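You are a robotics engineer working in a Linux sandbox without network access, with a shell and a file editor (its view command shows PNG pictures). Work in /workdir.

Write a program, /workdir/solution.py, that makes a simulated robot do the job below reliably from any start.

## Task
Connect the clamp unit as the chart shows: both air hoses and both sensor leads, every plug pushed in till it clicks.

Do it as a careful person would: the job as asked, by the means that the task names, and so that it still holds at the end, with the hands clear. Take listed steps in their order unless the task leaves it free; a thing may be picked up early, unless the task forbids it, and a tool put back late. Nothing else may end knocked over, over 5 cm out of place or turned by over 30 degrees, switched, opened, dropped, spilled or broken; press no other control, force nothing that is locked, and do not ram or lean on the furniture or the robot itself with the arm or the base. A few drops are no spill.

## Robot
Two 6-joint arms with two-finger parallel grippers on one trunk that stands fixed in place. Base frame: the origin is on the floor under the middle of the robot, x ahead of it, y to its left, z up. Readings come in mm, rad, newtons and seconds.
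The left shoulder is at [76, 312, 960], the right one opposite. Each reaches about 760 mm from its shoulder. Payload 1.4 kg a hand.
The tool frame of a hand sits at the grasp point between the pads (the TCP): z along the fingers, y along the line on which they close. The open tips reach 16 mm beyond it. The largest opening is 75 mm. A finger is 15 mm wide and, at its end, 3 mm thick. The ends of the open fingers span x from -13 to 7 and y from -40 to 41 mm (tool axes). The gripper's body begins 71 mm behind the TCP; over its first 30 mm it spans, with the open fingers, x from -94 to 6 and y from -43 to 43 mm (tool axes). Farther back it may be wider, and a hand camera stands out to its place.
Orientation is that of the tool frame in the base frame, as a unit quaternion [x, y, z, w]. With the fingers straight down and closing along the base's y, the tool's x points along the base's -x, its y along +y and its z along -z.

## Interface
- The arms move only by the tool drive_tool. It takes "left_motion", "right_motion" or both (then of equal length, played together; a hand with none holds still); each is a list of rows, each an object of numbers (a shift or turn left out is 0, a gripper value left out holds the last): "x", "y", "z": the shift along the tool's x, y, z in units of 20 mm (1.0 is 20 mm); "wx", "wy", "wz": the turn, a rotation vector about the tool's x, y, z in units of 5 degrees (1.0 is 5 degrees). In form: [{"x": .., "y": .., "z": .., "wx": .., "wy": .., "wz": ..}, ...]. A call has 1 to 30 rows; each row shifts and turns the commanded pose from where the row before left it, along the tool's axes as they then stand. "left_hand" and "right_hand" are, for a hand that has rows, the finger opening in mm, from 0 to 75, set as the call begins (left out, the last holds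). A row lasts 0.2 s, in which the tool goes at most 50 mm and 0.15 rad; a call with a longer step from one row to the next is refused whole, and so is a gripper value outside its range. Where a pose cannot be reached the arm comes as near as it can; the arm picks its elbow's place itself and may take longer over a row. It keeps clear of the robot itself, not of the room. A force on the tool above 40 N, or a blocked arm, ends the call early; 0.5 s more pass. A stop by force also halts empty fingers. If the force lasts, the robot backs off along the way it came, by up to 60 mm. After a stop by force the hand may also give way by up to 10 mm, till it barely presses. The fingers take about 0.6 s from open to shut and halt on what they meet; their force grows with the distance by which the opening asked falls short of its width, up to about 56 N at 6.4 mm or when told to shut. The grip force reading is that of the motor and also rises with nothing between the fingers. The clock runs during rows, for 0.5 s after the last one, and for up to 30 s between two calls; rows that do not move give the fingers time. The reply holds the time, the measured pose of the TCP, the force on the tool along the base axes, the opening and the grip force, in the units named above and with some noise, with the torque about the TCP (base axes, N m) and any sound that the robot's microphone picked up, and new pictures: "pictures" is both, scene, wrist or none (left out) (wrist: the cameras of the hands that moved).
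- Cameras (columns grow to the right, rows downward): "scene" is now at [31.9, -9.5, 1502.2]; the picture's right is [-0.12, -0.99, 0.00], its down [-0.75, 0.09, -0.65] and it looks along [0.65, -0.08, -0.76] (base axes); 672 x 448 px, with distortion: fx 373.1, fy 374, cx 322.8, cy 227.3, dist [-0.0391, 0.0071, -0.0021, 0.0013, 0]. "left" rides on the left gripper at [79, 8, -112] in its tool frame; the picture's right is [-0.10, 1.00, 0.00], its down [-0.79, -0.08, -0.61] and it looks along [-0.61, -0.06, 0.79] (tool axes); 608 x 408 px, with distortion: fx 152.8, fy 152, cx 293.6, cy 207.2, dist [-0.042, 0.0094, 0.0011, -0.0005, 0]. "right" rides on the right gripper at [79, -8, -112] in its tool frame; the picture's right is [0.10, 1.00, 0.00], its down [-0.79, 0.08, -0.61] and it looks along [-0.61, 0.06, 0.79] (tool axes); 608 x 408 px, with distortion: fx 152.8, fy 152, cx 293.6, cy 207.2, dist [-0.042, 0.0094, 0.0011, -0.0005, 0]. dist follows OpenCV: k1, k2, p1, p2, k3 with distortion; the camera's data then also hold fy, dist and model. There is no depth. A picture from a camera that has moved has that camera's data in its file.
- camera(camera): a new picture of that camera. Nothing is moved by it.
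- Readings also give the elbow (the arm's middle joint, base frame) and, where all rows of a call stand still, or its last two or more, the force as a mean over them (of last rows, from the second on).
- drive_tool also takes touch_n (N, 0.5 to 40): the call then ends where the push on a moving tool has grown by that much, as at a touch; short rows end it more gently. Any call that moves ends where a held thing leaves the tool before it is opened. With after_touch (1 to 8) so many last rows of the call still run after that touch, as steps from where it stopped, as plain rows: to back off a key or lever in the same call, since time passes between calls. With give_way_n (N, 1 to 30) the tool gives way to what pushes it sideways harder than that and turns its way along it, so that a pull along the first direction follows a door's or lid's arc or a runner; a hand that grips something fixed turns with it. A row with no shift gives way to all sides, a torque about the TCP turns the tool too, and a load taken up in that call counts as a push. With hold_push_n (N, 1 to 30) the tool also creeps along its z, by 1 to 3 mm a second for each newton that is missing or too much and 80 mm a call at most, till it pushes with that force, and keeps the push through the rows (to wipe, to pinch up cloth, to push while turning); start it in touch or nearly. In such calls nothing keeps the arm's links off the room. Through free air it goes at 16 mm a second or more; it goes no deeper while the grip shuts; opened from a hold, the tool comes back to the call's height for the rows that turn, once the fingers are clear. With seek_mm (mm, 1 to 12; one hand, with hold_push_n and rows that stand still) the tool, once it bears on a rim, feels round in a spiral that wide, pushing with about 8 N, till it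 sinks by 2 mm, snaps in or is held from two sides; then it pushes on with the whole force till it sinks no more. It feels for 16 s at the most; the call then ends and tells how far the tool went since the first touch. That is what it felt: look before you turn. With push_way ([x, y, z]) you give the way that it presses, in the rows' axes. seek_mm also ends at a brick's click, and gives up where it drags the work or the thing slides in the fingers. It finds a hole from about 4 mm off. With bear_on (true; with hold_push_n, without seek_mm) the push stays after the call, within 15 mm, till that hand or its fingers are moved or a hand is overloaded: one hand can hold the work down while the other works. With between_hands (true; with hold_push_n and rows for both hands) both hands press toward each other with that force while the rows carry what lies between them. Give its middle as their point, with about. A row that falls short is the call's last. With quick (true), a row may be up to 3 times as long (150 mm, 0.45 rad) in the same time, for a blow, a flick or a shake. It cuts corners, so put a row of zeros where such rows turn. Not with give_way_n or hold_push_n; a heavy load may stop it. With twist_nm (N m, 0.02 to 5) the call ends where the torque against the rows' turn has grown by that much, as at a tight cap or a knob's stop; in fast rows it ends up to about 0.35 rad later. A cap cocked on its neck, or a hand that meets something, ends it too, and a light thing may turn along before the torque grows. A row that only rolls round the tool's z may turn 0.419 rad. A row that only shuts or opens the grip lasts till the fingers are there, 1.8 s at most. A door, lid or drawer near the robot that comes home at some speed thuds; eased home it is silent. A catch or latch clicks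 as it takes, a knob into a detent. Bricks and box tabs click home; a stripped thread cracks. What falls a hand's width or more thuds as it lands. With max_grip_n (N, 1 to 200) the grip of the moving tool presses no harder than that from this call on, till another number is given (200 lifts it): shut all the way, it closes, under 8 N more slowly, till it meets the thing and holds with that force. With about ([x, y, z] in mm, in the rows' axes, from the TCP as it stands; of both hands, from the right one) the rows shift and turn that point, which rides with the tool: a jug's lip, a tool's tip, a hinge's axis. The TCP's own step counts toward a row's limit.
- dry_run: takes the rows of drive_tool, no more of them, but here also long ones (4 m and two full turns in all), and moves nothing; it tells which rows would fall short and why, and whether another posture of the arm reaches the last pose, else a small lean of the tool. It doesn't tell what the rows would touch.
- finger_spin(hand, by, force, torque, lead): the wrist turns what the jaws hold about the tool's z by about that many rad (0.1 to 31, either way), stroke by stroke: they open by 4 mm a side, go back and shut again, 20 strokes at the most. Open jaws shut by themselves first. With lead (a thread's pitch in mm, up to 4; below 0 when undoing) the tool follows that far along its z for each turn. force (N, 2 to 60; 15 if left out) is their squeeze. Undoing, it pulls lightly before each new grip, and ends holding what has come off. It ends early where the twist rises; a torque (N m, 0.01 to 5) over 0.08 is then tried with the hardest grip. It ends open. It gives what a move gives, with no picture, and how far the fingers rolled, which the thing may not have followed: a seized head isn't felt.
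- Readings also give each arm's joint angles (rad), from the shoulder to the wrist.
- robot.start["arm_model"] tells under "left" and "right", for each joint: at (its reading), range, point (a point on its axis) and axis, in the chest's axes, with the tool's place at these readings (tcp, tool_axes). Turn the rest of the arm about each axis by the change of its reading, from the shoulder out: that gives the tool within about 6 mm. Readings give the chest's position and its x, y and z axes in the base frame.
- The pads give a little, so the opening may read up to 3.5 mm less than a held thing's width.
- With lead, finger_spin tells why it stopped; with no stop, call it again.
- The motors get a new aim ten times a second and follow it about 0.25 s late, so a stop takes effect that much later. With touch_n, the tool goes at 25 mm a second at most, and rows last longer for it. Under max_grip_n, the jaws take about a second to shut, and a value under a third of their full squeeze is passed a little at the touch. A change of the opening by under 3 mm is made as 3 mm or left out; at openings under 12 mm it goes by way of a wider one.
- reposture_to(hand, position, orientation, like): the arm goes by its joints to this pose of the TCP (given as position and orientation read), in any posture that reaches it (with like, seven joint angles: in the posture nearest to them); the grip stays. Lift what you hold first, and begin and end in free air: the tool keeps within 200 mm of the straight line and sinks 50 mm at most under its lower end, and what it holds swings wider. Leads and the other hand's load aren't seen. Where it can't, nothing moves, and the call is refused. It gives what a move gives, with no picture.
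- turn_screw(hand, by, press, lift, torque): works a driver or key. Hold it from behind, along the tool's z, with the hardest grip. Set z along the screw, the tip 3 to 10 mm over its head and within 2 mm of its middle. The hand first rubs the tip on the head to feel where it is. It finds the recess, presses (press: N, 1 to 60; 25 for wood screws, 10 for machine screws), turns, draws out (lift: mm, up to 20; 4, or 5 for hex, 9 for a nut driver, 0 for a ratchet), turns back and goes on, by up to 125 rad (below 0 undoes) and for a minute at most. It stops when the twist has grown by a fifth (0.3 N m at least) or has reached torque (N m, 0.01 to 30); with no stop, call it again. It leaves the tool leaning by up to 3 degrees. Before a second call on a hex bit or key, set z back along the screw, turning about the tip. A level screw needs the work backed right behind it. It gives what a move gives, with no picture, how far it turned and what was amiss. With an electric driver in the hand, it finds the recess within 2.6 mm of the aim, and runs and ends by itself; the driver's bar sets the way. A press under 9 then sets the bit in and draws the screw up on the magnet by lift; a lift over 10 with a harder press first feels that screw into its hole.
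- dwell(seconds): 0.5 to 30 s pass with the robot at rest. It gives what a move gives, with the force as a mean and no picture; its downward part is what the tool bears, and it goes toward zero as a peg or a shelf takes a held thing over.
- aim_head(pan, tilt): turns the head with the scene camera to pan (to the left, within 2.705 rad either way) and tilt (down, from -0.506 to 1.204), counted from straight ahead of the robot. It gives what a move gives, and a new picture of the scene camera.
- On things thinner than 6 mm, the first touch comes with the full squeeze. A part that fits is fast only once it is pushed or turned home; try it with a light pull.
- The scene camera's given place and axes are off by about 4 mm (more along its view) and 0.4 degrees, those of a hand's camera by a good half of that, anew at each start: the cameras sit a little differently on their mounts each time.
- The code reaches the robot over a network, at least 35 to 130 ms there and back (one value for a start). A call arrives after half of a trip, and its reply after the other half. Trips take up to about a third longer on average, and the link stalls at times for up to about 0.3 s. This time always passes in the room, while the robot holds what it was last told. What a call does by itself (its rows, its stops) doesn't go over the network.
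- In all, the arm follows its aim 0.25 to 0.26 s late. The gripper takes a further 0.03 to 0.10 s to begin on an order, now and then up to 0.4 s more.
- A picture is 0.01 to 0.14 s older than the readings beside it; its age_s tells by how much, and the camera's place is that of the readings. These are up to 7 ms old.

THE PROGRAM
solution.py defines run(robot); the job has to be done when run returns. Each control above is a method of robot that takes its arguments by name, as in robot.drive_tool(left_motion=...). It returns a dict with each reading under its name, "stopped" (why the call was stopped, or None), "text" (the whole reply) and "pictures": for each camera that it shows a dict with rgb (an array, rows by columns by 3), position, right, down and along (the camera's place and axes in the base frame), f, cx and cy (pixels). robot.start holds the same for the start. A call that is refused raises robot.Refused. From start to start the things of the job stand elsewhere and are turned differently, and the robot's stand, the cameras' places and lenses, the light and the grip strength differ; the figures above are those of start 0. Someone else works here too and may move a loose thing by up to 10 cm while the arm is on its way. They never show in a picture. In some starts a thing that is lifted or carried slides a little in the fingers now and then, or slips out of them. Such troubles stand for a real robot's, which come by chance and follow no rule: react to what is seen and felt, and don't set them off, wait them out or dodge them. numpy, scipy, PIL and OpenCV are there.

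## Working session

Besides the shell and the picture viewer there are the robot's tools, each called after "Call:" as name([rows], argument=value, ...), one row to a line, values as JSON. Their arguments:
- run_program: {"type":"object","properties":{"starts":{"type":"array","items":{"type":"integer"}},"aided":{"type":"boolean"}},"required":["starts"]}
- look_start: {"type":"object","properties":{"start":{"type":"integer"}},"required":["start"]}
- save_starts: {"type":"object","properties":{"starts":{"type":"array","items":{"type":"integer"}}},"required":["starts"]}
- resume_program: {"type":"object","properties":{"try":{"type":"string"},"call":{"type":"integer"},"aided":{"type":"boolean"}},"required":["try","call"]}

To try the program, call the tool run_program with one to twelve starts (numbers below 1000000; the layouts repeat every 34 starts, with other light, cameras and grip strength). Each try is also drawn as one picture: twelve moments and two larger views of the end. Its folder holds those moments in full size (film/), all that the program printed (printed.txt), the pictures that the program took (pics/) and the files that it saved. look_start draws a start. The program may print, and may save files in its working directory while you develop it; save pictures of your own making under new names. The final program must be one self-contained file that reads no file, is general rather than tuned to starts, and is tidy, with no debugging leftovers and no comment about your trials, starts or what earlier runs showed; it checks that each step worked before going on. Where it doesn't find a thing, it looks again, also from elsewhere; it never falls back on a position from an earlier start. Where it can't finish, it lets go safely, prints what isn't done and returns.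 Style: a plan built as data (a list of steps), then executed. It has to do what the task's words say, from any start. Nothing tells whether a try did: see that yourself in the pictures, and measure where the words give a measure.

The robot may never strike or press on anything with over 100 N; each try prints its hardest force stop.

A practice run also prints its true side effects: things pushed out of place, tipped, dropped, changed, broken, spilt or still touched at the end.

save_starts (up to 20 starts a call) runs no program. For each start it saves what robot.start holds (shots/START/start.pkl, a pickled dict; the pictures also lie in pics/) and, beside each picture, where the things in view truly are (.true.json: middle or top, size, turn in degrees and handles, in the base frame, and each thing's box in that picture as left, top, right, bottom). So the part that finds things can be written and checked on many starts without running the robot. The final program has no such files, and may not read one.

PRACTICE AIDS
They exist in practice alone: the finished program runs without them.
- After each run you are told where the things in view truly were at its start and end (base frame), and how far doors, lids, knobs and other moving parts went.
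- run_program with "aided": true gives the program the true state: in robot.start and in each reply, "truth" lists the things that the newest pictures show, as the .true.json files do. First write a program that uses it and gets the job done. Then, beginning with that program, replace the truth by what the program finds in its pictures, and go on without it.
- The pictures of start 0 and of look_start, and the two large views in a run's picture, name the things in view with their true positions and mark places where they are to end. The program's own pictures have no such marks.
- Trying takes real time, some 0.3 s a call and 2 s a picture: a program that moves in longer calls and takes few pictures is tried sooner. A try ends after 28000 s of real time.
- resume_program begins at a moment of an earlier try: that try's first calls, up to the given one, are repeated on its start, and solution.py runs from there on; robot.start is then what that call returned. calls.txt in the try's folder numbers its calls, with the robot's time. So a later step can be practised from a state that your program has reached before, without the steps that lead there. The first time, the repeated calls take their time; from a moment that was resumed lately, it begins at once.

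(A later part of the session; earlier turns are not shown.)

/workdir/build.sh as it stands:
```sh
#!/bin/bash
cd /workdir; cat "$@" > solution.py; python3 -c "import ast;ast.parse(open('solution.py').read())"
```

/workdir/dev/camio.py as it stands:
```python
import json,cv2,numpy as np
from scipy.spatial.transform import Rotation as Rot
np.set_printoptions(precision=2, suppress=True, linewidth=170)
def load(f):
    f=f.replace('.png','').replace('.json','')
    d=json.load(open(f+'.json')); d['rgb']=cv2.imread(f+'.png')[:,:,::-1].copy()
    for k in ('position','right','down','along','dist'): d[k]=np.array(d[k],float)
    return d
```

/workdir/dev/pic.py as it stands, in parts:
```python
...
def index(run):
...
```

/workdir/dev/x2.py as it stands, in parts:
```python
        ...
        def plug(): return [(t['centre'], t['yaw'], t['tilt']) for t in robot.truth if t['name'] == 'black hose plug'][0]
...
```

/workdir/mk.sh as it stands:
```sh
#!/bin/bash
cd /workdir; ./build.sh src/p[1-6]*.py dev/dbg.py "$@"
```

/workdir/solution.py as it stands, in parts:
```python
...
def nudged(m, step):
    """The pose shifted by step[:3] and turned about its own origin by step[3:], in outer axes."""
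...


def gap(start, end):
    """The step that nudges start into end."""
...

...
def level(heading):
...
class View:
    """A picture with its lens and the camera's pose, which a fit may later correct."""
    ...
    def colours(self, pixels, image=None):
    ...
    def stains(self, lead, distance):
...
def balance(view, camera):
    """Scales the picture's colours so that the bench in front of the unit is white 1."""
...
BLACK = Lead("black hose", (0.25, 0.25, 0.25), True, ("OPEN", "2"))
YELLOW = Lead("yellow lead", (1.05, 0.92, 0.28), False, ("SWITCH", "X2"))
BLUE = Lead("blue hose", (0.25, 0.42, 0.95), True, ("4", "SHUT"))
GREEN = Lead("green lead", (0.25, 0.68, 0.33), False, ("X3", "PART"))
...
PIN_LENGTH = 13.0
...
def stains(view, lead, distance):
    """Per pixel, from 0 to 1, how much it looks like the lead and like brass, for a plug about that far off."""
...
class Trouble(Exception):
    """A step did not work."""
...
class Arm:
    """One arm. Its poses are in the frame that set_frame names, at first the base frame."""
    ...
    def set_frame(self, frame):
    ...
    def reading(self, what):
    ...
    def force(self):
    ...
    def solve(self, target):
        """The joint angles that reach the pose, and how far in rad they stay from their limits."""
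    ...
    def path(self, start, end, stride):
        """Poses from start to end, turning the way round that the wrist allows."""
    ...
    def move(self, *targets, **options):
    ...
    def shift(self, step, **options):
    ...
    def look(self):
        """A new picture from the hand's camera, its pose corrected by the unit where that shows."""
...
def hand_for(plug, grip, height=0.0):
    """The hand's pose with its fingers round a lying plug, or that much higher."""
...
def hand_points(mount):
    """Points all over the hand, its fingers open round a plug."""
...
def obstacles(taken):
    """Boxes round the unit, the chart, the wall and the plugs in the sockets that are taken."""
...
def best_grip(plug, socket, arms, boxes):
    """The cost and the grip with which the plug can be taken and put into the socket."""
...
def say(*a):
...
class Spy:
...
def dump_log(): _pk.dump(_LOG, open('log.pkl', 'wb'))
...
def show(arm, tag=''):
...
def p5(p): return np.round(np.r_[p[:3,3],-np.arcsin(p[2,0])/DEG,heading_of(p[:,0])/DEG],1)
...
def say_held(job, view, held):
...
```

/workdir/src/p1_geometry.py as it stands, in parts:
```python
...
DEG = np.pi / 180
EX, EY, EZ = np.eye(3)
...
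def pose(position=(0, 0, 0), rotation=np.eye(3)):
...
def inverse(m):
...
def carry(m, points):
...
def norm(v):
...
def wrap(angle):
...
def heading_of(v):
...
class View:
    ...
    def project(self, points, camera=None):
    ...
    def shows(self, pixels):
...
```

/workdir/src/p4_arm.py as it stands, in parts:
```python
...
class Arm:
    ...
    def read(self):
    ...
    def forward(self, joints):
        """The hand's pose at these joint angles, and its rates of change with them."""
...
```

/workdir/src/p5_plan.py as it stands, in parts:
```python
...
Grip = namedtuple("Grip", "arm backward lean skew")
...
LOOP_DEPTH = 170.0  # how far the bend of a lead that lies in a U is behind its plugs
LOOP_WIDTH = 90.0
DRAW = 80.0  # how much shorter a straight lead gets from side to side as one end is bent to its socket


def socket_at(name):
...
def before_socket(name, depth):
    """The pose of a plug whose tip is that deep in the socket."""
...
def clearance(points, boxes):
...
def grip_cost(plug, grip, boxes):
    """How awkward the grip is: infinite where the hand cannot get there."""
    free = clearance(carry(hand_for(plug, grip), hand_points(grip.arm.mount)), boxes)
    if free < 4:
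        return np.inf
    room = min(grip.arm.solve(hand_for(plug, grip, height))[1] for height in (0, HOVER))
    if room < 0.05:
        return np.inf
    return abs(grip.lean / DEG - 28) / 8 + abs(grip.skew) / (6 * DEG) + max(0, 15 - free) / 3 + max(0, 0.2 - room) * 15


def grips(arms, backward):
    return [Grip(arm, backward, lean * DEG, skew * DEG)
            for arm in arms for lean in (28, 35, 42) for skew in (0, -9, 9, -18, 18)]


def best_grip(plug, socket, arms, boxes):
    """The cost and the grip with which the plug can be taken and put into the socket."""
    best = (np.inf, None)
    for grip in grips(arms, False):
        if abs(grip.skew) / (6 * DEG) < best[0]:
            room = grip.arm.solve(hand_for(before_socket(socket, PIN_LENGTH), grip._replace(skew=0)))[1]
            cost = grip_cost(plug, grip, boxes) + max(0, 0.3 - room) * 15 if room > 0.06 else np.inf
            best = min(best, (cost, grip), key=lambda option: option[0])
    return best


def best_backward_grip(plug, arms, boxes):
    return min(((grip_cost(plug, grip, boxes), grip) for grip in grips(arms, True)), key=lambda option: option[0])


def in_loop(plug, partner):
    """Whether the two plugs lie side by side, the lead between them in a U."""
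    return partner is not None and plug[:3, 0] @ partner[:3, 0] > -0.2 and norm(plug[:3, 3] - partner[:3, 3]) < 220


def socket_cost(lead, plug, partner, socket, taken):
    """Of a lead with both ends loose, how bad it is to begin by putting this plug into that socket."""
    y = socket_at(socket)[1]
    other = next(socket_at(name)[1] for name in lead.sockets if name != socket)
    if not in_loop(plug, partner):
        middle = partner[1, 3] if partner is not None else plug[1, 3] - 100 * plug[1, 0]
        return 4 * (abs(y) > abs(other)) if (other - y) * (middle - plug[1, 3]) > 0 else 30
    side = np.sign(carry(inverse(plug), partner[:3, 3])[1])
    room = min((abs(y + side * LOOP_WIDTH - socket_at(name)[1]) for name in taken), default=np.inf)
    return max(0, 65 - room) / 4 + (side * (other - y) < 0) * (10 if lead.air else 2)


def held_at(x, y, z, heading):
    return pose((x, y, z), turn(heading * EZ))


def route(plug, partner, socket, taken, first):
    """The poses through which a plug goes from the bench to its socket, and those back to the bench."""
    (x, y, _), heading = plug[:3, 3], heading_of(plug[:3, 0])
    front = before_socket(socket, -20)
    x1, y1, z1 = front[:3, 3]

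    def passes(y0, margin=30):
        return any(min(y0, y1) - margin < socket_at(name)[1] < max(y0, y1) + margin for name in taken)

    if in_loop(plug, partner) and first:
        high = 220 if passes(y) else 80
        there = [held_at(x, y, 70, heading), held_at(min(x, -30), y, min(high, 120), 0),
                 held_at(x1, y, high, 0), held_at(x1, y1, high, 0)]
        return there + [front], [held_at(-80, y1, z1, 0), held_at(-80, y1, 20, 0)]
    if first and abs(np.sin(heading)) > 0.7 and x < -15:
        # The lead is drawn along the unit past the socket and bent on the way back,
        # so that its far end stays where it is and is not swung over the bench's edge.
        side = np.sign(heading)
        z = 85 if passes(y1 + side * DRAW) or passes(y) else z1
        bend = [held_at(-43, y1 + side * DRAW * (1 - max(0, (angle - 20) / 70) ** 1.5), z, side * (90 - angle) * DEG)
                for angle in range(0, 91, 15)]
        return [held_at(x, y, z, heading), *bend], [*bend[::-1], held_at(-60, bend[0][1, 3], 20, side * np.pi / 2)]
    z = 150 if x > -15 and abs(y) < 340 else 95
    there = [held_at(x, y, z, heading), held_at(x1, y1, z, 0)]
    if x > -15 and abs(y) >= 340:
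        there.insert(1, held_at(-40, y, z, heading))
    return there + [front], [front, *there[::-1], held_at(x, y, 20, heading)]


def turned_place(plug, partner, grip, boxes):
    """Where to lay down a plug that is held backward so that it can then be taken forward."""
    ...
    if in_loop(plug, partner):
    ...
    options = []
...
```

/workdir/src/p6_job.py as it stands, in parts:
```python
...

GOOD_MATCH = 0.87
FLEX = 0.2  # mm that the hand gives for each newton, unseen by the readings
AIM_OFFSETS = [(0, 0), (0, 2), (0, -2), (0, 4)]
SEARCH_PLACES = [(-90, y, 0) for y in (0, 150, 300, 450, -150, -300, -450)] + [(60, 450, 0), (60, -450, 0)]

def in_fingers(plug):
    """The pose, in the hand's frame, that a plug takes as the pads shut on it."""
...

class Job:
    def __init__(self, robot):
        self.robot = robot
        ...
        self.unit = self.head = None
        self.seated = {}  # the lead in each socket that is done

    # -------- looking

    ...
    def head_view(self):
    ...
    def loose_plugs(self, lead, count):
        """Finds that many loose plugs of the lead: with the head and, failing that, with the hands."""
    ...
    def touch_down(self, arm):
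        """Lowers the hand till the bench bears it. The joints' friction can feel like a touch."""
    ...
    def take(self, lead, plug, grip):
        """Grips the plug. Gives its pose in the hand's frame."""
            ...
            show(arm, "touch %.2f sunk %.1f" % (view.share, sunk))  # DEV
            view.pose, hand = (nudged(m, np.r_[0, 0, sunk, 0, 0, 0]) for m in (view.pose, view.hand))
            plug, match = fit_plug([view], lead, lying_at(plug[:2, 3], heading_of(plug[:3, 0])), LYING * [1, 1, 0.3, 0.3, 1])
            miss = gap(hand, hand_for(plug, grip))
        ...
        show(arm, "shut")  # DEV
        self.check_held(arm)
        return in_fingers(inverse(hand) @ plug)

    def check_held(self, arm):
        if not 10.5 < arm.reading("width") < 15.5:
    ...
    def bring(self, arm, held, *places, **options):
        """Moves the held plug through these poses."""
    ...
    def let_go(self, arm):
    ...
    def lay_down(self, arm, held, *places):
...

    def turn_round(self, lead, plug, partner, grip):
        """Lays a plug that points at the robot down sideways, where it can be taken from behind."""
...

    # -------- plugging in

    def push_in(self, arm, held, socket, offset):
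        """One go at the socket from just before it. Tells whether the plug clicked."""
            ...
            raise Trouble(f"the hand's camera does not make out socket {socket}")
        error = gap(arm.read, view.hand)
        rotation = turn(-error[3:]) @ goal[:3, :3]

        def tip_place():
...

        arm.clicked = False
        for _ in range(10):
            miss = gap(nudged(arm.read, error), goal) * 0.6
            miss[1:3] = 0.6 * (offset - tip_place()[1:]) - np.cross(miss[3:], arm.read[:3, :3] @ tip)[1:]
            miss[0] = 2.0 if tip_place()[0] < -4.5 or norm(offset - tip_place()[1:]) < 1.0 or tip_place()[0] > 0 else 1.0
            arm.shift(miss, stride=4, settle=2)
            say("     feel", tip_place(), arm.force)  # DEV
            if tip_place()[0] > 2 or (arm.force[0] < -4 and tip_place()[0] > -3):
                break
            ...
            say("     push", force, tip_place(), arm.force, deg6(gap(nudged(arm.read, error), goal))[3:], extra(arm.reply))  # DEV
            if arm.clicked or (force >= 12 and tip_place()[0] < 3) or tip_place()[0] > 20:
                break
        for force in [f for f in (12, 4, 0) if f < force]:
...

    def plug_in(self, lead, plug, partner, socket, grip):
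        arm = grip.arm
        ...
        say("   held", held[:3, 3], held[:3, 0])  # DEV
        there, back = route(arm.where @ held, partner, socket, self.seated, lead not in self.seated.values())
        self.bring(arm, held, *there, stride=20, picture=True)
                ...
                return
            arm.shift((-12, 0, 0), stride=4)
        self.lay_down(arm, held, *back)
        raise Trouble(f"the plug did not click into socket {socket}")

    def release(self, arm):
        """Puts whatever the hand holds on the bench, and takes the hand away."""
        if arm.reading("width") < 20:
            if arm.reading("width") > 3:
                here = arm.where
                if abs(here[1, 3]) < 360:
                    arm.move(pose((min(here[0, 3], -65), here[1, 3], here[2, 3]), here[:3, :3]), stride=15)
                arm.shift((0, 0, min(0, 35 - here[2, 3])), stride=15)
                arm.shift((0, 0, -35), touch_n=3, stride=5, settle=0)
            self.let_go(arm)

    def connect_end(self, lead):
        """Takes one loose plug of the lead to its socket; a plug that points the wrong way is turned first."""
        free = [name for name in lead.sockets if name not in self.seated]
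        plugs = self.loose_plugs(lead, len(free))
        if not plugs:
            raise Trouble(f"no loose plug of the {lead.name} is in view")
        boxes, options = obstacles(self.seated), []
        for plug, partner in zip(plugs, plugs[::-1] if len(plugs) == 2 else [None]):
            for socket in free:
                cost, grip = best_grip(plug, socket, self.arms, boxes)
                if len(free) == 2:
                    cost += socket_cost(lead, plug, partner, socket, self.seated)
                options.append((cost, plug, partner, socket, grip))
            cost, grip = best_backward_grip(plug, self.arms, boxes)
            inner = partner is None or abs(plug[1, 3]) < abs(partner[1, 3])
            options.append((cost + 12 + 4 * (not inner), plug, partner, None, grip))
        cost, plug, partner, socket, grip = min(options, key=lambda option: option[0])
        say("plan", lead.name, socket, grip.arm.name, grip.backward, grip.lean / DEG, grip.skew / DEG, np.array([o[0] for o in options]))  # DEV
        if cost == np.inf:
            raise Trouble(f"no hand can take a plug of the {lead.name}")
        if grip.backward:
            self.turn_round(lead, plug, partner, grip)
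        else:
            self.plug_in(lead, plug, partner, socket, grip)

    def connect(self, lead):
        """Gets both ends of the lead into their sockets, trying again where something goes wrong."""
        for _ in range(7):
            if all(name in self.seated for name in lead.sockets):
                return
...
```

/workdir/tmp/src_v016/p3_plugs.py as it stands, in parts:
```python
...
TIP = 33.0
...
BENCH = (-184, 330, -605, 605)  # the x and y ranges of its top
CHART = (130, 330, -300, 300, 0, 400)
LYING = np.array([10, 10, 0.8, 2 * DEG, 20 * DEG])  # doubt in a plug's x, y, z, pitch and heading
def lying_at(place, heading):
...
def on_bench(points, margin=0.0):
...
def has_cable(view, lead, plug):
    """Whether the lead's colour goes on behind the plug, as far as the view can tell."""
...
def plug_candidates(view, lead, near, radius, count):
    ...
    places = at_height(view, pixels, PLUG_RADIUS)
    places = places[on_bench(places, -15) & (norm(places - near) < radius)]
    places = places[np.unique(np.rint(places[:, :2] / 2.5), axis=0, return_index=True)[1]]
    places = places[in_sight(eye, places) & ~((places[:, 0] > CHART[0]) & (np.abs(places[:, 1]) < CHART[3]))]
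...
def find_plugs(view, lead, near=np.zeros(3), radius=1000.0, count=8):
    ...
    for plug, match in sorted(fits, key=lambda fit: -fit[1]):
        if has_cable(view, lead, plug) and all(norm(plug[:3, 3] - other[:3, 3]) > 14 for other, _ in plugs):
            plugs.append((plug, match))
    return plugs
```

```bash
cd /workdir; rm -rf tmp/src_v018; cp -r src tmp/src_v018; python3 - <<'E'
import re
p='src/p5_plan.py'; s=open(p).read()
s=s.replace('''LOOP_WIDTH = 90.0
''','''LOOP_WIDTH = 90.0
LEANS = {False: (28, 35, 42), True: (14, 21, 28, 35, 42)}  # degrees, forward and backward; the first is the best
''')
s=s.replace('''    return abs(grip.lean / DEG - 28) / 8 + abs(grip.skew) / (6 * DEG) + max(0, 15 - free) / 3 + max(0, 0.2 - room) * 15


def grips(arms, backward):
    return [Grip(arm, backward, lean * DEG, skew * DEG)
            for arm in arms for lean in (28, 35, 42) for skew in (0, -9, 9, -18, 18)]
''','''    return ((grip.lean / DEG - LEANS[grip.backward][0]) / (8 + 12 * grip.backward) + abs(grip.skew) / (6 * DEG)
            + max(0, 15 - free) / 3 + max(0, 0.2 - room) * 15)


def grips(arms, backward):
    return [Grip(arm, backward, lean * DEG, skew * DEG)
            for arm in arms for lean in LEANS[backward] for skew in (0, -9, 9, -18, 18)]


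def cheapest(options):
    return min(options, key=lambda option: option[0])
''')
s=s.replace("best = min(best, (cost, grip), key=lambda option: option[0])","best = cheapest([best, (cost, grip)])")
a=s.index('def best_backward_grip'); b=s.index('def in_loop')
s=s[:a]+s[b:]
a=s.index('def socket_cost'); b=s.index('def held_at')
s=s[:a]+'''def partner_side(plug, partner):
    return np.sign(carry(inverse(plug), partner[:3, 3])[1])


def other_socket(lead, socket):
    return next(name for name in lead.sockets if name != socket)


def socket_cost(lead, plug, partner, socket):
    """Of a lead with both ends loose, how bad it is to begin by putting this plug into that socket."""
    y, other = socket_at(socket)[1], socket_at(other_socket(lead, socket))[1]
    if in_loop(plug, partner):
        # With the left plug in the left socket, its partner comes down clear of the other leads.
        return 0 if partner_side(plug, partner) < 0 and y > other else 25
    middle = partner[1, 3] if partner is not None else plug[1, 3] - 100 * plug[1, 0]
    return 4 * (abs(y) > abs(other)) if (other - y) * (middle - plug[1, 3]) > 0 else 30


'''+s[b:]
s=s.replace('def route(plug, partner, socket, taken, first):','def route(lead, plug, partner, socket, taken):')
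s=s.replace('''    front = before_socket(socket, -20)
    x1, y1, z1 = front[:3, 3]

    def passes(y0, margin=30):
        return any(min(y0, y1) - margin < socket_at(name)[1] < max(y0, y1) + margin for name in taken)

    if in_loop(plug, partner) and first:
        high = 220 if passes(y) else 80
''','''    front, other = before_socket(socket, -24), other_socket(lead, socket)
    x1, y1, z1 = front[:3, 3]
    first = other not in taken

    def passes(*ys):
        return any(min(ys) - 30 < socket_at(name)[1] < max(ys) + 30 for name in taken)

    if in_loop(plug, partner) and first:
        high = 220 if passes(y, socket_at(other)[1]) else 100
''')
s=s.replace("z = 85 if passes(y1 + side * DRAW) or passes(y) else z1","z = 85 if passes(y, y1, y1 + side * DRAW) else z1")
a=s.index('def turned_place')
s=s[:a]+'''def turned_places(plug, partner, arm, boxes):
    """Places where a plug may be laid down sideways, each with its cost and with the plug to take then."""
    ends, bend, beside = np.array([(TIP, 0, 0), (-24, 0, 0)]), np.zeros((0, 3)), np.eye(4)
    if in_loop(plug, partner):
        side = partner_side(plug, partner) * LOOP_WIDTH * EY
        ends = np.vstack([ends, ends + side, ends + 1.4 * side])
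        bend = np.array([back * EX + share * side for back in (-70, -120, -LOOP_DEPTH) for share in (0, 1)])
        beside = pose(np.maximum(side, 0))
    places = []
    for x in np.arange(-120, 121, 20):
        for y in plug[1, 3] + np.arange(-140, 141, 20):
            bearing = heading_of((x, y, 0) - arm.shoulder)
            for angle in np.array([-100, -90, -80, 80, 90, 100]) * DEG:
                place = lying_at((x, y), bearing + angle)
                if on_bench(carry(place, ends), 45).all() and on_bench(carry(place, bend), -30).all():
                    free = clearance(carry(place, np.vstack([ends, bend])), boxes)
                    swing = abs(wrap(bearing + angle - heading_of(plug[:3, 0])))
                    cost = norm(place[:3, 3] - plug[:3, 3]) / 100 + swing / 2 + max(0, 50 - free) / 20
                    if free > 25:
                        places.append((cost + (angle * arm.side > 0) + 2 * beside[1, 3] / LOOP_WIDTH, place, place @ beside))
    return sorted(places, key=lambda option: option[0])[:200]


def best_turn(plug, partner, arms, boxes):
    """The cost, the backward grip and the place with which a plug can be laid so as to be taken forward."""
    best = (np.inf, None, None)
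    for arm in arms:
        options = [(grip_cost(plug, grip, boxes), grip) for grip in grips([arm], True)]
        takes = [cheapest(option for option in options if option[1].lean == lean * DEG) for lean in LEANS[True]]
        for cost, place, following in turned_places(plug, partner, arm, boxes):
            if cost + cheapest(takes)[0] >= best[0]:
                break
            cost += grip_cost(following, grips([arm], False)[0], boxes)
            for more, grip in takes:
                if cost + more < best[0]:
                    best = cheapest([best, (cost + more + grip_cost(place, grip._replace(skew=0), boxes), grip, place)])
    return best


def turning_route(plug, place):
    """The plug is turned before it is drawn nearer, so that its partner swings over the bench."""
    (x, y, _), heading = place[:3, 3], heading_of(place[:3, 0])
    return [held_at(*plug[:2, 3], 110, heading_of(plug[:3, 0])), held_at(max(x, min(plug[0, 3], 40)), y, 110, heading),
            held_at(x, y, 110, heading), held_at(x, y, 21, heading)]
'''
open(p,'w').write(s)

p='src/p3_plugs.py'; s=open(p).read()
s=s.replace('''    places = places[on_bench(places, -15) & (norm(places - near) < radius)]
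''','''    places = places[on_bench(places, -15) & (places[:, 0] < FARTHEST) & (norm(places - near) < radius)]
''')
s=s.replace('''CHART = (130''','''FARTHEST = 250  # the x beyond which no plug can be reached
CHART = (130''')
s=s.replace('''        if has_cable(view, lead, plug) and all(norm(plug[:3, 3] - other[:3, 3]) > 14 for other, _ in plugs):
''','''        whole = view.shows(view.project(carry(plug, np.outer((0, 8, 16), EX)))).all() and has_cable(view, lead, plug)
        if whole and all(norm(plug[:3, 3] - other[:3, 3]) > 14 for other, _ in plugs):
''')
open(p,'w').write(s)
E
./mk.sh; export OMP_NUM_THREADS=1 OPENBLAS_NUM_THREADS=1; ls tmp/heads_*; time python3 dev/t_heads.py 018
```

```text
tmp/heads_018_start41.pk
tmp/heads_018_start46.pk
tmp/heads_018_start49.pk
tmp/heads_018_start50.pk
tmp/heads_018_start55.pk
tmp/heads_018_start57.pk
false 018_start41 138 yellow lead [ -57.4 -233.3    7.2   -0.3  -35.4] 0.86
false 018_start41 277 green lead [-121.  -192.2    7.2   -0.5  134. ] 0.87
false 018_start46 123 yellow lead [-52.4 -20.5   7.2  -0.1  22.5] 0.89
false 018_start46 123 yellow lead [ -53.5 -238.5    7.2   -0.2  -34.5] 0.88
low  018_start49 354 green lead [ -48. -322.    7.] 0.88
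false 018_start49 399 green lead [ -45.8 -122.4    7.2    0.1   70.8] 0.85
false 018_start50 121 yellow lead [ -56.7 -240.9    7.2    0.   -32.8] 0.89
low  018_start50 241 green lead [ -39. -230.    7.] 0.89
low  018_start50 290 yellow lead [ -27. -227.    7.] 0
false 018_start50 290 yellow lead [ -21.6 -137.5    7.2   -0.1  -28.7] 0.86
low  018_start50 290 green lead [ -43. -114.    8.] 0.79
low  018_start50 302 yellow lead [ -33. -238.    7.] 0
false 018_start50 302 yellow lead [ -27.8 -147.8    7.2    0.2   92.3] 0.89
false 018_start55 263 green lead [-121.5 -193.     7.1   -0.6  134.4] 0.88
low  018_start57 3 black hose [-155.  461.    7.] 0.91
low  018_start57 3 black hose [-60.  94.   7.] 0.91
false 018_start57 266 green lead [-122.3 -191.9    7.2   -0.7  134. ] 0.87
134 [0.   0.91 0.93 0.94] 287 [0.89 0.89 0.89 0.88 0.88 0.87 0.87 0.86 0.86 0.85 0.84 0.84 0.84 0.84 0.83 0.83 0.83 0.82 0.82 0.82]
real	1m56.184s
user	1m34.464s
sys	0m1.757s
```

```bash
cd /workdir; python3 - <<'E'
p='src/p6_job.py'; s=open(p).read()
s=s.replace('''        self.seated = {}  # the lead in each socket that is done
''','''        self.seated = {}  # the lead in each socket that is done
        self.turned = []  # a lead for each time that it was turned round
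''')
s=s.replace('''            view.pose, hand = (nudged(m, np.r_[0, 0, sunk, 0, 0, 0]) for m in (view.pose, view.hand))
''','''            if view.anchored and sunk < -3:  # a finger stands on a cable
                sunk = 0.0
            view.pose, hand = (nudged(m, np.r_[0, 0, sunk, 0, 0, 0]) for m in (view.pose, view.hand))
''')
s=s.replace('''        self.check_held(arm)
        return in_fingers(inverse(hand) @ plug)
''','''        self.check_held(arm)
        along = (miss[:3] @ plug[:3, 0]) * plug[:3, 0]  # the fingers hide the plug's ends, so this is the least sure
        return in_fingers(inverse(hand) @ nudged(plug, np.r_[-0.6 * along, 0, 0, 0]))
''')
a=s.index('    def turn_round'); b=s.index('    # -------- plugging in')
s=s[:a]+'''    def turn_round(self, lead, plug, grip, place):
        """Lays a plug that points at the robot down sideways, where it can be taken from behind."""
        say("turn round to", p5(place))  # DEV
        held = self.take(lead, plug, grip)
        self.turned.append(lead)
        self.lay_down(grip.arm, held, *turning_route(grip.arm.where @ held, place))

'''+s[b:]
a=s.index('    def push_in'); b=s.index('        error = gap(arm.read, view.hand)')
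s=s[:a]+'''    def line_up(self, arm, held, socket, offset):
        """Brings the plug's tip just before the socket. Gives the view from there and the hand's goal."""
        def goal(depth):
            return nudged(before_socket(socket, depth), np.r_[0, offset, 0, 0, 0]) @ inverse(held)

        self.bring(arm, held, goal(-17) @ held, stride=10)
        arm.shift(gap(arm.where, goal(-14)), stride=5, settle=2)
        hand = arm.where
        for depth in (-11, -9, -8):
            arm.shift(gap(hand, goal(depth)), stride=5, settle=2, picture=True)
            view = arm.look()
            show(arm, "front %.2f tip %s" % (view.share, carry(view.hand @ held, TIP * EX) - socket_at(socket)))  # DEV
            say_held(self, view, held)  # DEV
            if not view.anchored:
                raise Trouble(f"the hand's camera does not make out socket {socket}")
            hand = view.hand
            if norm((carry(hand @ held, TIP * EX) - socket_at(socket))[1:] - offset) < 3:
                return view, goal(depth)
        raise Trouble(f"the plug does not come before socket {socket}")

    def push_in(self, arm, held, socket, offset):
        """One go at the socket. Tells whether the plug clicked."""
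        tip = carry(held, TIP * EX)
        view, goal = self.line_up(arm, held, socket, offset)
'''+s[b:]
s=s.replace('''        for _ in range(10):
            miss = gap(nudged(arm.read, error), goal) * 0.6''','''        for _ in range(13):
            miss = gap(nudged(arm.read, error), goal) * 0.6''')
s=s.replace("miss[0] = 2.0 if tip_place()[0] < -4.5 or norm(offset - tip_place()[1:]) < 1.0 or tip_place()[0] > 0 else 1.0",
 "miss[0] = 1.0 if -6 < tip_place()[0] < 0 and norm(offset - tip_place()[1:]) > 1 else 2.0")
s=s.replace("(arm.force[0] < -4 and tip_place()[0] > -3)","(arm.force[0] < -4 and tip_place()[0] > -4)")
s=s.replace('''            if arm.clicked or (force >= 12 and tip_place()[0] < 3) or tip_place()[0] > 20:
''','''            depth = tip_place()[0]
            if arm.clicked or (force >= 12 and depth < force / 3 - 2) or depth > 22 or norm(tip_place()[1:]) > 9:
''')
s=s.replace("route(arm.where @ held, partner, socket, self.seated, lead not in self.seated.values())","route(lead, arm.where @ held, partner, socket, self.seated)")
s=s.replace("            arm.shift((-12, 0, 0), stride=4)\n","            arm.shift((-14, 0, 0), stride=4)\n")
a=s.index('    def release')
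s=s[:a]+'''    def release(self, arm):
        """Puts whatever the hand holds on the bench, and takes the hand away."""
        if arm.reading("width") > 20:
            return
        try:
            if arm.reading("width") > 3:
                here = arm.where
                if abs(here[1, 3]) < 360:
                    arm.move(pose((min(here[0, 3], -65), here[1, 3], here[2, 3]), here[:3, :3]), stride=15)
                arm.shift((0, 0, min(0, 35 - here[2, 3])), stride=15)
                self.touch_down(arm)
        except Trouble as trouble:
            print(f"While putting a plug down: {trouble}")
        self.let_go(arm)

    def connect_end(self, lead):
        """Takes one loose plug of the lead to its socket; a plug that points the wrong way is turned first."""
        free = [name for name in lead.sockets if name not in self.seated]
        plugs = self.loose_plugs(lead, len(free))
        if not plugs:
            raise Trouble(f"no loose plug of the {lead.name} is in view")
        pairs = list(zip(plugs, plugs[::-1] if len(plugs) == 2 else [None]))
        boxes, options = obstacles(self.seated), []
        for plug, partner in pairs:
            for socket in free:
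                cost, grip = best_grip(plug, socket, self.arms, boxes)
                if len(free) == 2:
                    cost += socket_cost(lead, plug, partner, socket)
                options.append((cost, self.plug_in, plug, grip, partner, socket))
        effort = TURNING_COST * (1 + self.turned.count(lead))
        if cheapest(options)[0] > effort:
            for plug, partner in pairs:
                cost, grip, place = best_turn(plug, partner, self.arms, boxes)
                options.append((effort + cost, self.turn_round, plug, grip, place))
        cost, action, *arguments = cheapest(options)
        if cost == np.inf:
            raise Trouble(f"no hand can take a plug of the {lead.name}")
        grip = arguments[1]  # DEV
        say("plan", lead.name, None if grip.backward else arguments[3], grip.arm.name, p5(arguments[0]), grip.lean / DEG, grip.skew / DEG, np.array([o[0] for o in options]))  # DEV
        action(lead, *arguments)

    def connect(self, lead):
        """Gets both ends of the lead into their sockets, trying again where something goes wrong."""
        for _ in range(ATTEMPTS):
            if all(name in self.seated for name in lead.sockets):
                return
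            try:
                self.connect_end(lead)
            except Trouble as trouble:
                print(f"{lead.name}: {trouble}")
                say("TROUBLE", self.robot.n, trouble)  # DEV
                for arm in self.arms:
                    self.release(arm)
                if "in view" in str(trouble) or "no hand" in str(trouble): break  # DEV

    def check_seats(self):
        """Looks whether every plug that clicked is still in its socket."""
        view = self.head_view()
        for name, lead in list(self.seated.items()):
            say("seat", name, round(seat_share(view, lead, name), 2))  # DEV
            if seat_share(view, lead, name) < 0.4:
                print(f"{lead.name}: the plug has left socket {name}")
                del self.seated[name]


LEADS = (BLACK, YELLOW, BLUE, GREEN)
PLAN = [
    (Job.find_unit,),
    (Job.learn_arms,),
    *[(Job.connect, lead) for lead in LEADS],
    (Job.check_seats,),
    *[(Job.connect, lead) for lead in LEADS],
    (Job.check_seats,),
]


def run(robot):
    robot = Spy(robot)  # DEV
    job = Job(robot)
    try:
        for action, *arguments in PLAN:
            action(job, *arguments)
    except Trouble as trouble:
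        print(f"Stopped: {trouble}")
    finally:  # DEV
        dump_log()  # DEV
    missing = [f"{lead.name} to {name}" for lead in LEADS for name in lead.sockets if name not in job.seated]
    print("Not done: " + ", ".join(missing) if missing else "All eight plugs clicked and are in their sockets.")
'''
s=s.replace("def plug_in(self, lead, plug, partner, socket, grip):","def plug_in(self, lead, plug, grip, partner, socket):")
s=s.replace('''GOOD_MATCH = 0.87
''','''GOOD_MATCH = 0.87
ATTEMPTS = 7
TURNING_COST = 9.0
''')
s=s.replace('''class Job:
''','''def seat_share(view, lead, socket):
    """How much of the lead's colour shows where the back of a plug in the socket would be."""
    seat = before_socket(socket, PIN_LENGTH)
    image = view.stains(lead, norm(seat[:3, 3] - view.pose[:3, 3]))
    points = carry(seat, np.stack(np.meshgrid(np.arange(-28, -11, 4), (-2.5, 0, 2.5), 0), -1)[:, :, 0])
    return float(view.colours(view.project(points), image)[..., 0].max(0).mean())


class Job:
''')
open(p,'w').write(s)
E
./mk.sh; export OMP_NUM_THREADS=1 OPENBLAS_NUM_THREADS=1
cat > dev/t_seat.py <<'E'
import pickle,sys,glob,os; sys.path.insert(0,'dev')
exec(open('solution.py').read())
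from camio import load
res={}
for f in sorted(glob.glob(f'tmp/heads_{sys.argv[1]}*.pk')):
    U,cam,out=pickle.load(open(f,'rb'))
    for n,pf,T in out[::2]+out[-1:]:
        v=View(load(pf)); balance(v,cam); v.pose=cam
        for lead in LEADS:
            for s in lead.sockets:
                t=any(nm==lead.name.split()[0] and norm(c-socket_at(s)+18*EX)<22 for nm,c,_,_ in T)
                res.setdefault((s,t),[]).append(seat_share(v,lead,s))
for k in sorted(res): print(k,len(res[k]),np.round(np.percentile(res[k],[0,10,50,90,100]),2))
E
python3 dev/t_seat.py 018
cat > dev/t_route.py <<'E'
import pickle,sys,glob,time,json; sys.path.insert(0,'dev')
exec(open('solution.py').read())
L=pickle.load(open('tmp/layouts.pk','rb'))
for st,(U,cam,T) in L.items():
    if U is None or st%2!=int(sys.argv[1]): continue
    class R: start=pickle.load(open(f'shots/{st}/start.pkl','rb'))
    arms=[Arm(R,n) for n in ('left','right')]
    for a in arms: a.set_frame(U)
    s=''; t0=time.time()
    def check(g,p,there,B):
        held=inverse(hand_for(p,g._replace(skew=0)))@p; ms=[hand_for(p,g)]
        for w in there: ms+=g.arm.path(ms[-1],w@inverse(held),30)
        return ' r%.2f f%.0f'%(min(g.arm.solve(m)[1] for m in ms),min(clearance(carry(m,hand_points(g.arm.mount)),B) for m in ms))
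    def test(lead,P,B,n=0):
        opts=[]
        for p,q in zip(P,P[::-1]):
            for so in lead.sockets:
                c,g=best_grip(p,so,arms,B); opts.append((c+socket_cost(lead,p,q,so),p,q,so,g))
        if cheapest(opts)[0]>9*(n+1):
            for p,q in zip(P,P[::-1]):
                c,g,pl=best_turn(p,q,arms,B); opts.append((c+9*(n+1),p,q,pl,g))
        c,p,q,so,g=cheapest(opts)
        if c==np.inf: return ' NONE'
        if g.backward:
            side=partner_side(p,q)
            return ' B%.0f %s l%.0f>%s'%(c,'L' if side<0 else 'R',g.lean/DEG,np.round(p5(so)[[0,1,4]]).astype(int).tolist())+check(g,p,turning_route(p,so),B)+test(lead,[so,so@pose((0,side*92,0))],B,n+1)
        return ' %s:%s%.0f'%(so,g.arm.name[0],c)+check(g,p,route(lead,p,q,so,taken)[0],B)
    taken=list(BLACK.sockets+YELLOW.sockets)
    for lead in (BLUE,GREEN):
        tr=[(carry(inverse(U),t['centre']),t['yaw']) for t in T if 'plug' in t['name'] and lead.name.split()[0] in t['name']]
        P=[]
        for (c,y),(c2,_) in zip(tr,tr[::-1]):
            h=(y+90)*DEG; ref=(c-c2) if lead in (BLACK,YELLOW) else -EX
            if level(h)@ref<0: h+=np.pi
            P.append(lying_at(c-4.5*level(h)-6*EY,h))
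        s+=' |'+test(lead,P,obstacles(taken)); taken+=lead.sockets
    print(st,s,'%.0fs'%(time.time()-t0),flush=True)
E
python3 dev/t_route.py 0 > tmp/r0.txt & python3 dev/t_route.py 1 > tmp/r1.txt; wait; cat tmp/r0.txt tmp/r1.txt | sort -n
```

```text
('2', False) 12 [0.   0.   0.   0.02 0.02]
('2', True) 37 [0.73 0.76 0.9  0.95 0.97]
('4', False) 30 [0.   0.   0.   0.01 0.02]
('4', True) 19 [0.99 0.99 1.   1.   1.  ]
('OPEN', False) 7 [0.   0.   0.   0.   0.01]
('OPEN', True) 42 [0.69 0.71 0.8  0.86 0.88]
('PART', False) 45 [0.   0.   0.   0.   0.01]
('PART', True) 4 [0.98 0.98 0.99 1.   1.  ]
('SHUT', False) 24 [0.   0.   0.   0.01 0.02]
('SHUT', True) 25 [1. 1. 1. 1. 1.]
('SWITCH', False) 13 [0.   0.   0.   0.02 0.02]
('SWITCH', True) 36 [0.98 0.99 1.   1.   1.  ]
('X2', False) 21 [0.   0.   0.01 0.03 0.17]
('X2', True) 28 [0.99 1.   1.   1.   1.  ]
('X3', False) 37 [0.   0.   0.   0.   0.01]
('X3', True) 12 [0.95 0.95 0.99 1.   1.  ]
0  | B12 L l28>[0, 476, -66] r-1.00 f33 4:l0 r0.21 f17 | B10 L l14>[20, -441, 76] r0.20 f31 PART:r0 r0.23 f35 14s
3  | B11 L l14>[0, 440, -68] r0.43 f30 4:l0 r0.37 f17 | B10 L l14>[0, -442, 73] r0.47 f27 PART:r0 r0.36 f35 11s
4  | B10 L l14>[60, 441, -76] r0.24 f27 4:l0 r0.27 f17 | B12 R l14>[60, -433, 72] r0.15 f31 PART:r0 r0.36 f35 8s
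5  | B10 L l14>[40, 429, -83] r0.42 f19 4:l0 r0.37 f17 | B11 L l21>[20, -436, 63] r0.16 f20 PART:r0 r0.31 f35 10s
6  | B10 L l14>[40, 440, -89] r0.22 f30 4:l0 r0.25 f17 | B13 L l28>[-100, -432, 53] r-1.00 f10 PART:r0 r0.37 f35 16s
7  | B11 L l14>[20, 446, -68] r0.34 f16 4:l0 r0.36 f17 | B10 L l14>[0, -442, 74] r0.48 f32 PART:r0 r0.36 f35 11s
8  | B10 L l14>[20, 428, -90] r0.49 f19 4:l0 r0.36 f17 | B12 L l28>[20, -439, 58] r-0.10 f21 PART:r0 r0.22 f35 12s
10  | B13 L l28>[0, 471, -68] r-1.00 f15 4:l0 r0.22 f17 | B10 L l14>[-20, -442, 74] r0.37 f36 PART:r0 r0.37 f35 14s
11  | B11 L l14>[40, 440, -64] r0.16 f29 4:l0 r0.20 f17 | B12 R l14>[80, -424, 84] r0.19 f17 PART:r0 r0.36 f35 7s
12  | B14 R l21>[-60, 413, -84] r0.16 f33 4:l0 r0.25 f17 | B18 R l35>[0, -468, 72] r-1.00 f12 PART:r1 r0.13 f35 16s
13  | B10 L l14>[0, 432, -78] r0.32 f25 4:l0 r0.35 f17 | B11 L l14>[0, -432, 60] r0.01 f26 PART:r0 r0.34 f35 10s
14  | B11 L l14>[0, 435, -71] r0.29 f24 4:l0 r0.32 f17 | B10 L l14>[0, -446, 74] r0.32 f32 PART:r0 r0.35 f35 12s
15  | B11 L l14>[0, 430, -60] r0.32 f25 4:l0 r0.56 f17 | B11 L l14>[20, -434, 64] r0.31 f24 PART:r0 r0.51 f35 11s
16  | B12 L l21>[0, 412, -103] r0.57 f15 4:l0 r0.17 f17 | B10 L l14>[-80, -431, 51] r0.48 f43 PART:r0 r0.36 f35 11s
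18  | B12 L l21>[0, 444, -67] r0.42 f17 4:l0 r0.37 f17 | B10 L l14>[20, -437, 75] r0.38 f25 PART:r0 r0.37 f35 10s
21  | B10 L l14>[0, 435, -82] r0.50 f25 4:l0 r0.36 f17 | B10 L l14>[-20, -430, 61] r0.44 f26 PART:r0 r0.37 f35 11s
23  | B10 L l14>[0, 427, -89] r0.50 f19 4:l0 r0.36 f17 | B11 L l14>[0, -432, 58] r0.21 f29 PART:r0 r0.33 f35 11s
25  | B11 L l14>[40, 433, -68] r0.12 f22 4:l0 r0.28 f17 | B10 L l14>[0, -443, 69] r0.27 f35 PART:r0 r0.29 f35 11s
27  | B10 L l14>[0, 430, -90] r0.50 f24 4:l0 r0.36 f17 | PART:r3 r-0.08 f28 6s
28  | B14 R l21>[-60, 424, -84] r0.11 f33 4:l0 r0.22 f17 | B15 L l42>[-100, -419, 61] r-1.00 f1 PART:r0 r0.36 f35 17s
29  | B12 R l14>[-40, 422, -68] r0.31 f21 4:l0 r0.22 f17 | B15 R l28>[0, -467, 66] r-1.00 f26 PART:r0 r0.36 f35 15s
30  | B10 L l14>[60, 447, -70] r0.23 f36 4:l0 r0.26 f17 | B10 L l14>[-120, -412, 71] r0.50 f80 PART:r0 r0.31 f35 7s
33  | B13 L l21>[-20, 451, -52] r-1.00 f35 4:l0 r0.30 f17 | B11 L l21>[20, -463, 90] r0.18 f33 PART:r0 r0.18 f35 17s
```

```bash
cd /workdir; python3 - <<'E'
p='src/p5_plan.py'; s=open(p).read()
a=s.index('def turning_route')
s=s[:a]+'''def turning_route(plug, place):
    """The plug is turned well inside the bench's side edge, for its partner swings round it."""
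    (x, y, _), heading = place[:3, 3], heading_of(place[:3, 0])
    inside = max(abs(plug[1, 3]), TURNING_Y)
    return [held_at(*plug[:2, 3], 110, heading_of(plug[:3, 0])), held_at(x, np.clip(y, -inside, inside), 110, heading),
            held_at(x, y, 110, heading), held_at(x, y, 21, heading)]
'''
s=s.replace("held_at(min(x, -30), y, min(high, 120), 0),","held_at(min(x, -30), max(y, -TURNING_Y), min(high, 120), 0),")
s=s.replace("held_at(x1, y, high, 0), held_at(x1, y1, high, 0)]","held_at(x1, max(y, -TURNING_Y), high, 0), held_at(x1, y1, high, 0)]")
s=s.replace("LOOP_WIDTH = 90.0\n","LOOP_WIDTH = 90.0\nTURNING_Y = 405.0\n")
open(p,'w').write(s)
E
./mk.sh; export OMP_NUM_THREADS=1 OPENBLAS_NUM_THREADS=1
python3 dev/t_route.py 0 > tmp/r0.txt & python3 dev/t_route.py 1 > tmp/r1.txt; wait; cat tmp/r0.txt tmp/r1.txt | sort -n | grep -E "r-|f[0-9] "
```

```text
27  | B10 L l14>[0, 430, -90] r0.44 f24 4:l0 r0.36 f17 | PART:r3 r-0.08 f28 7s
```

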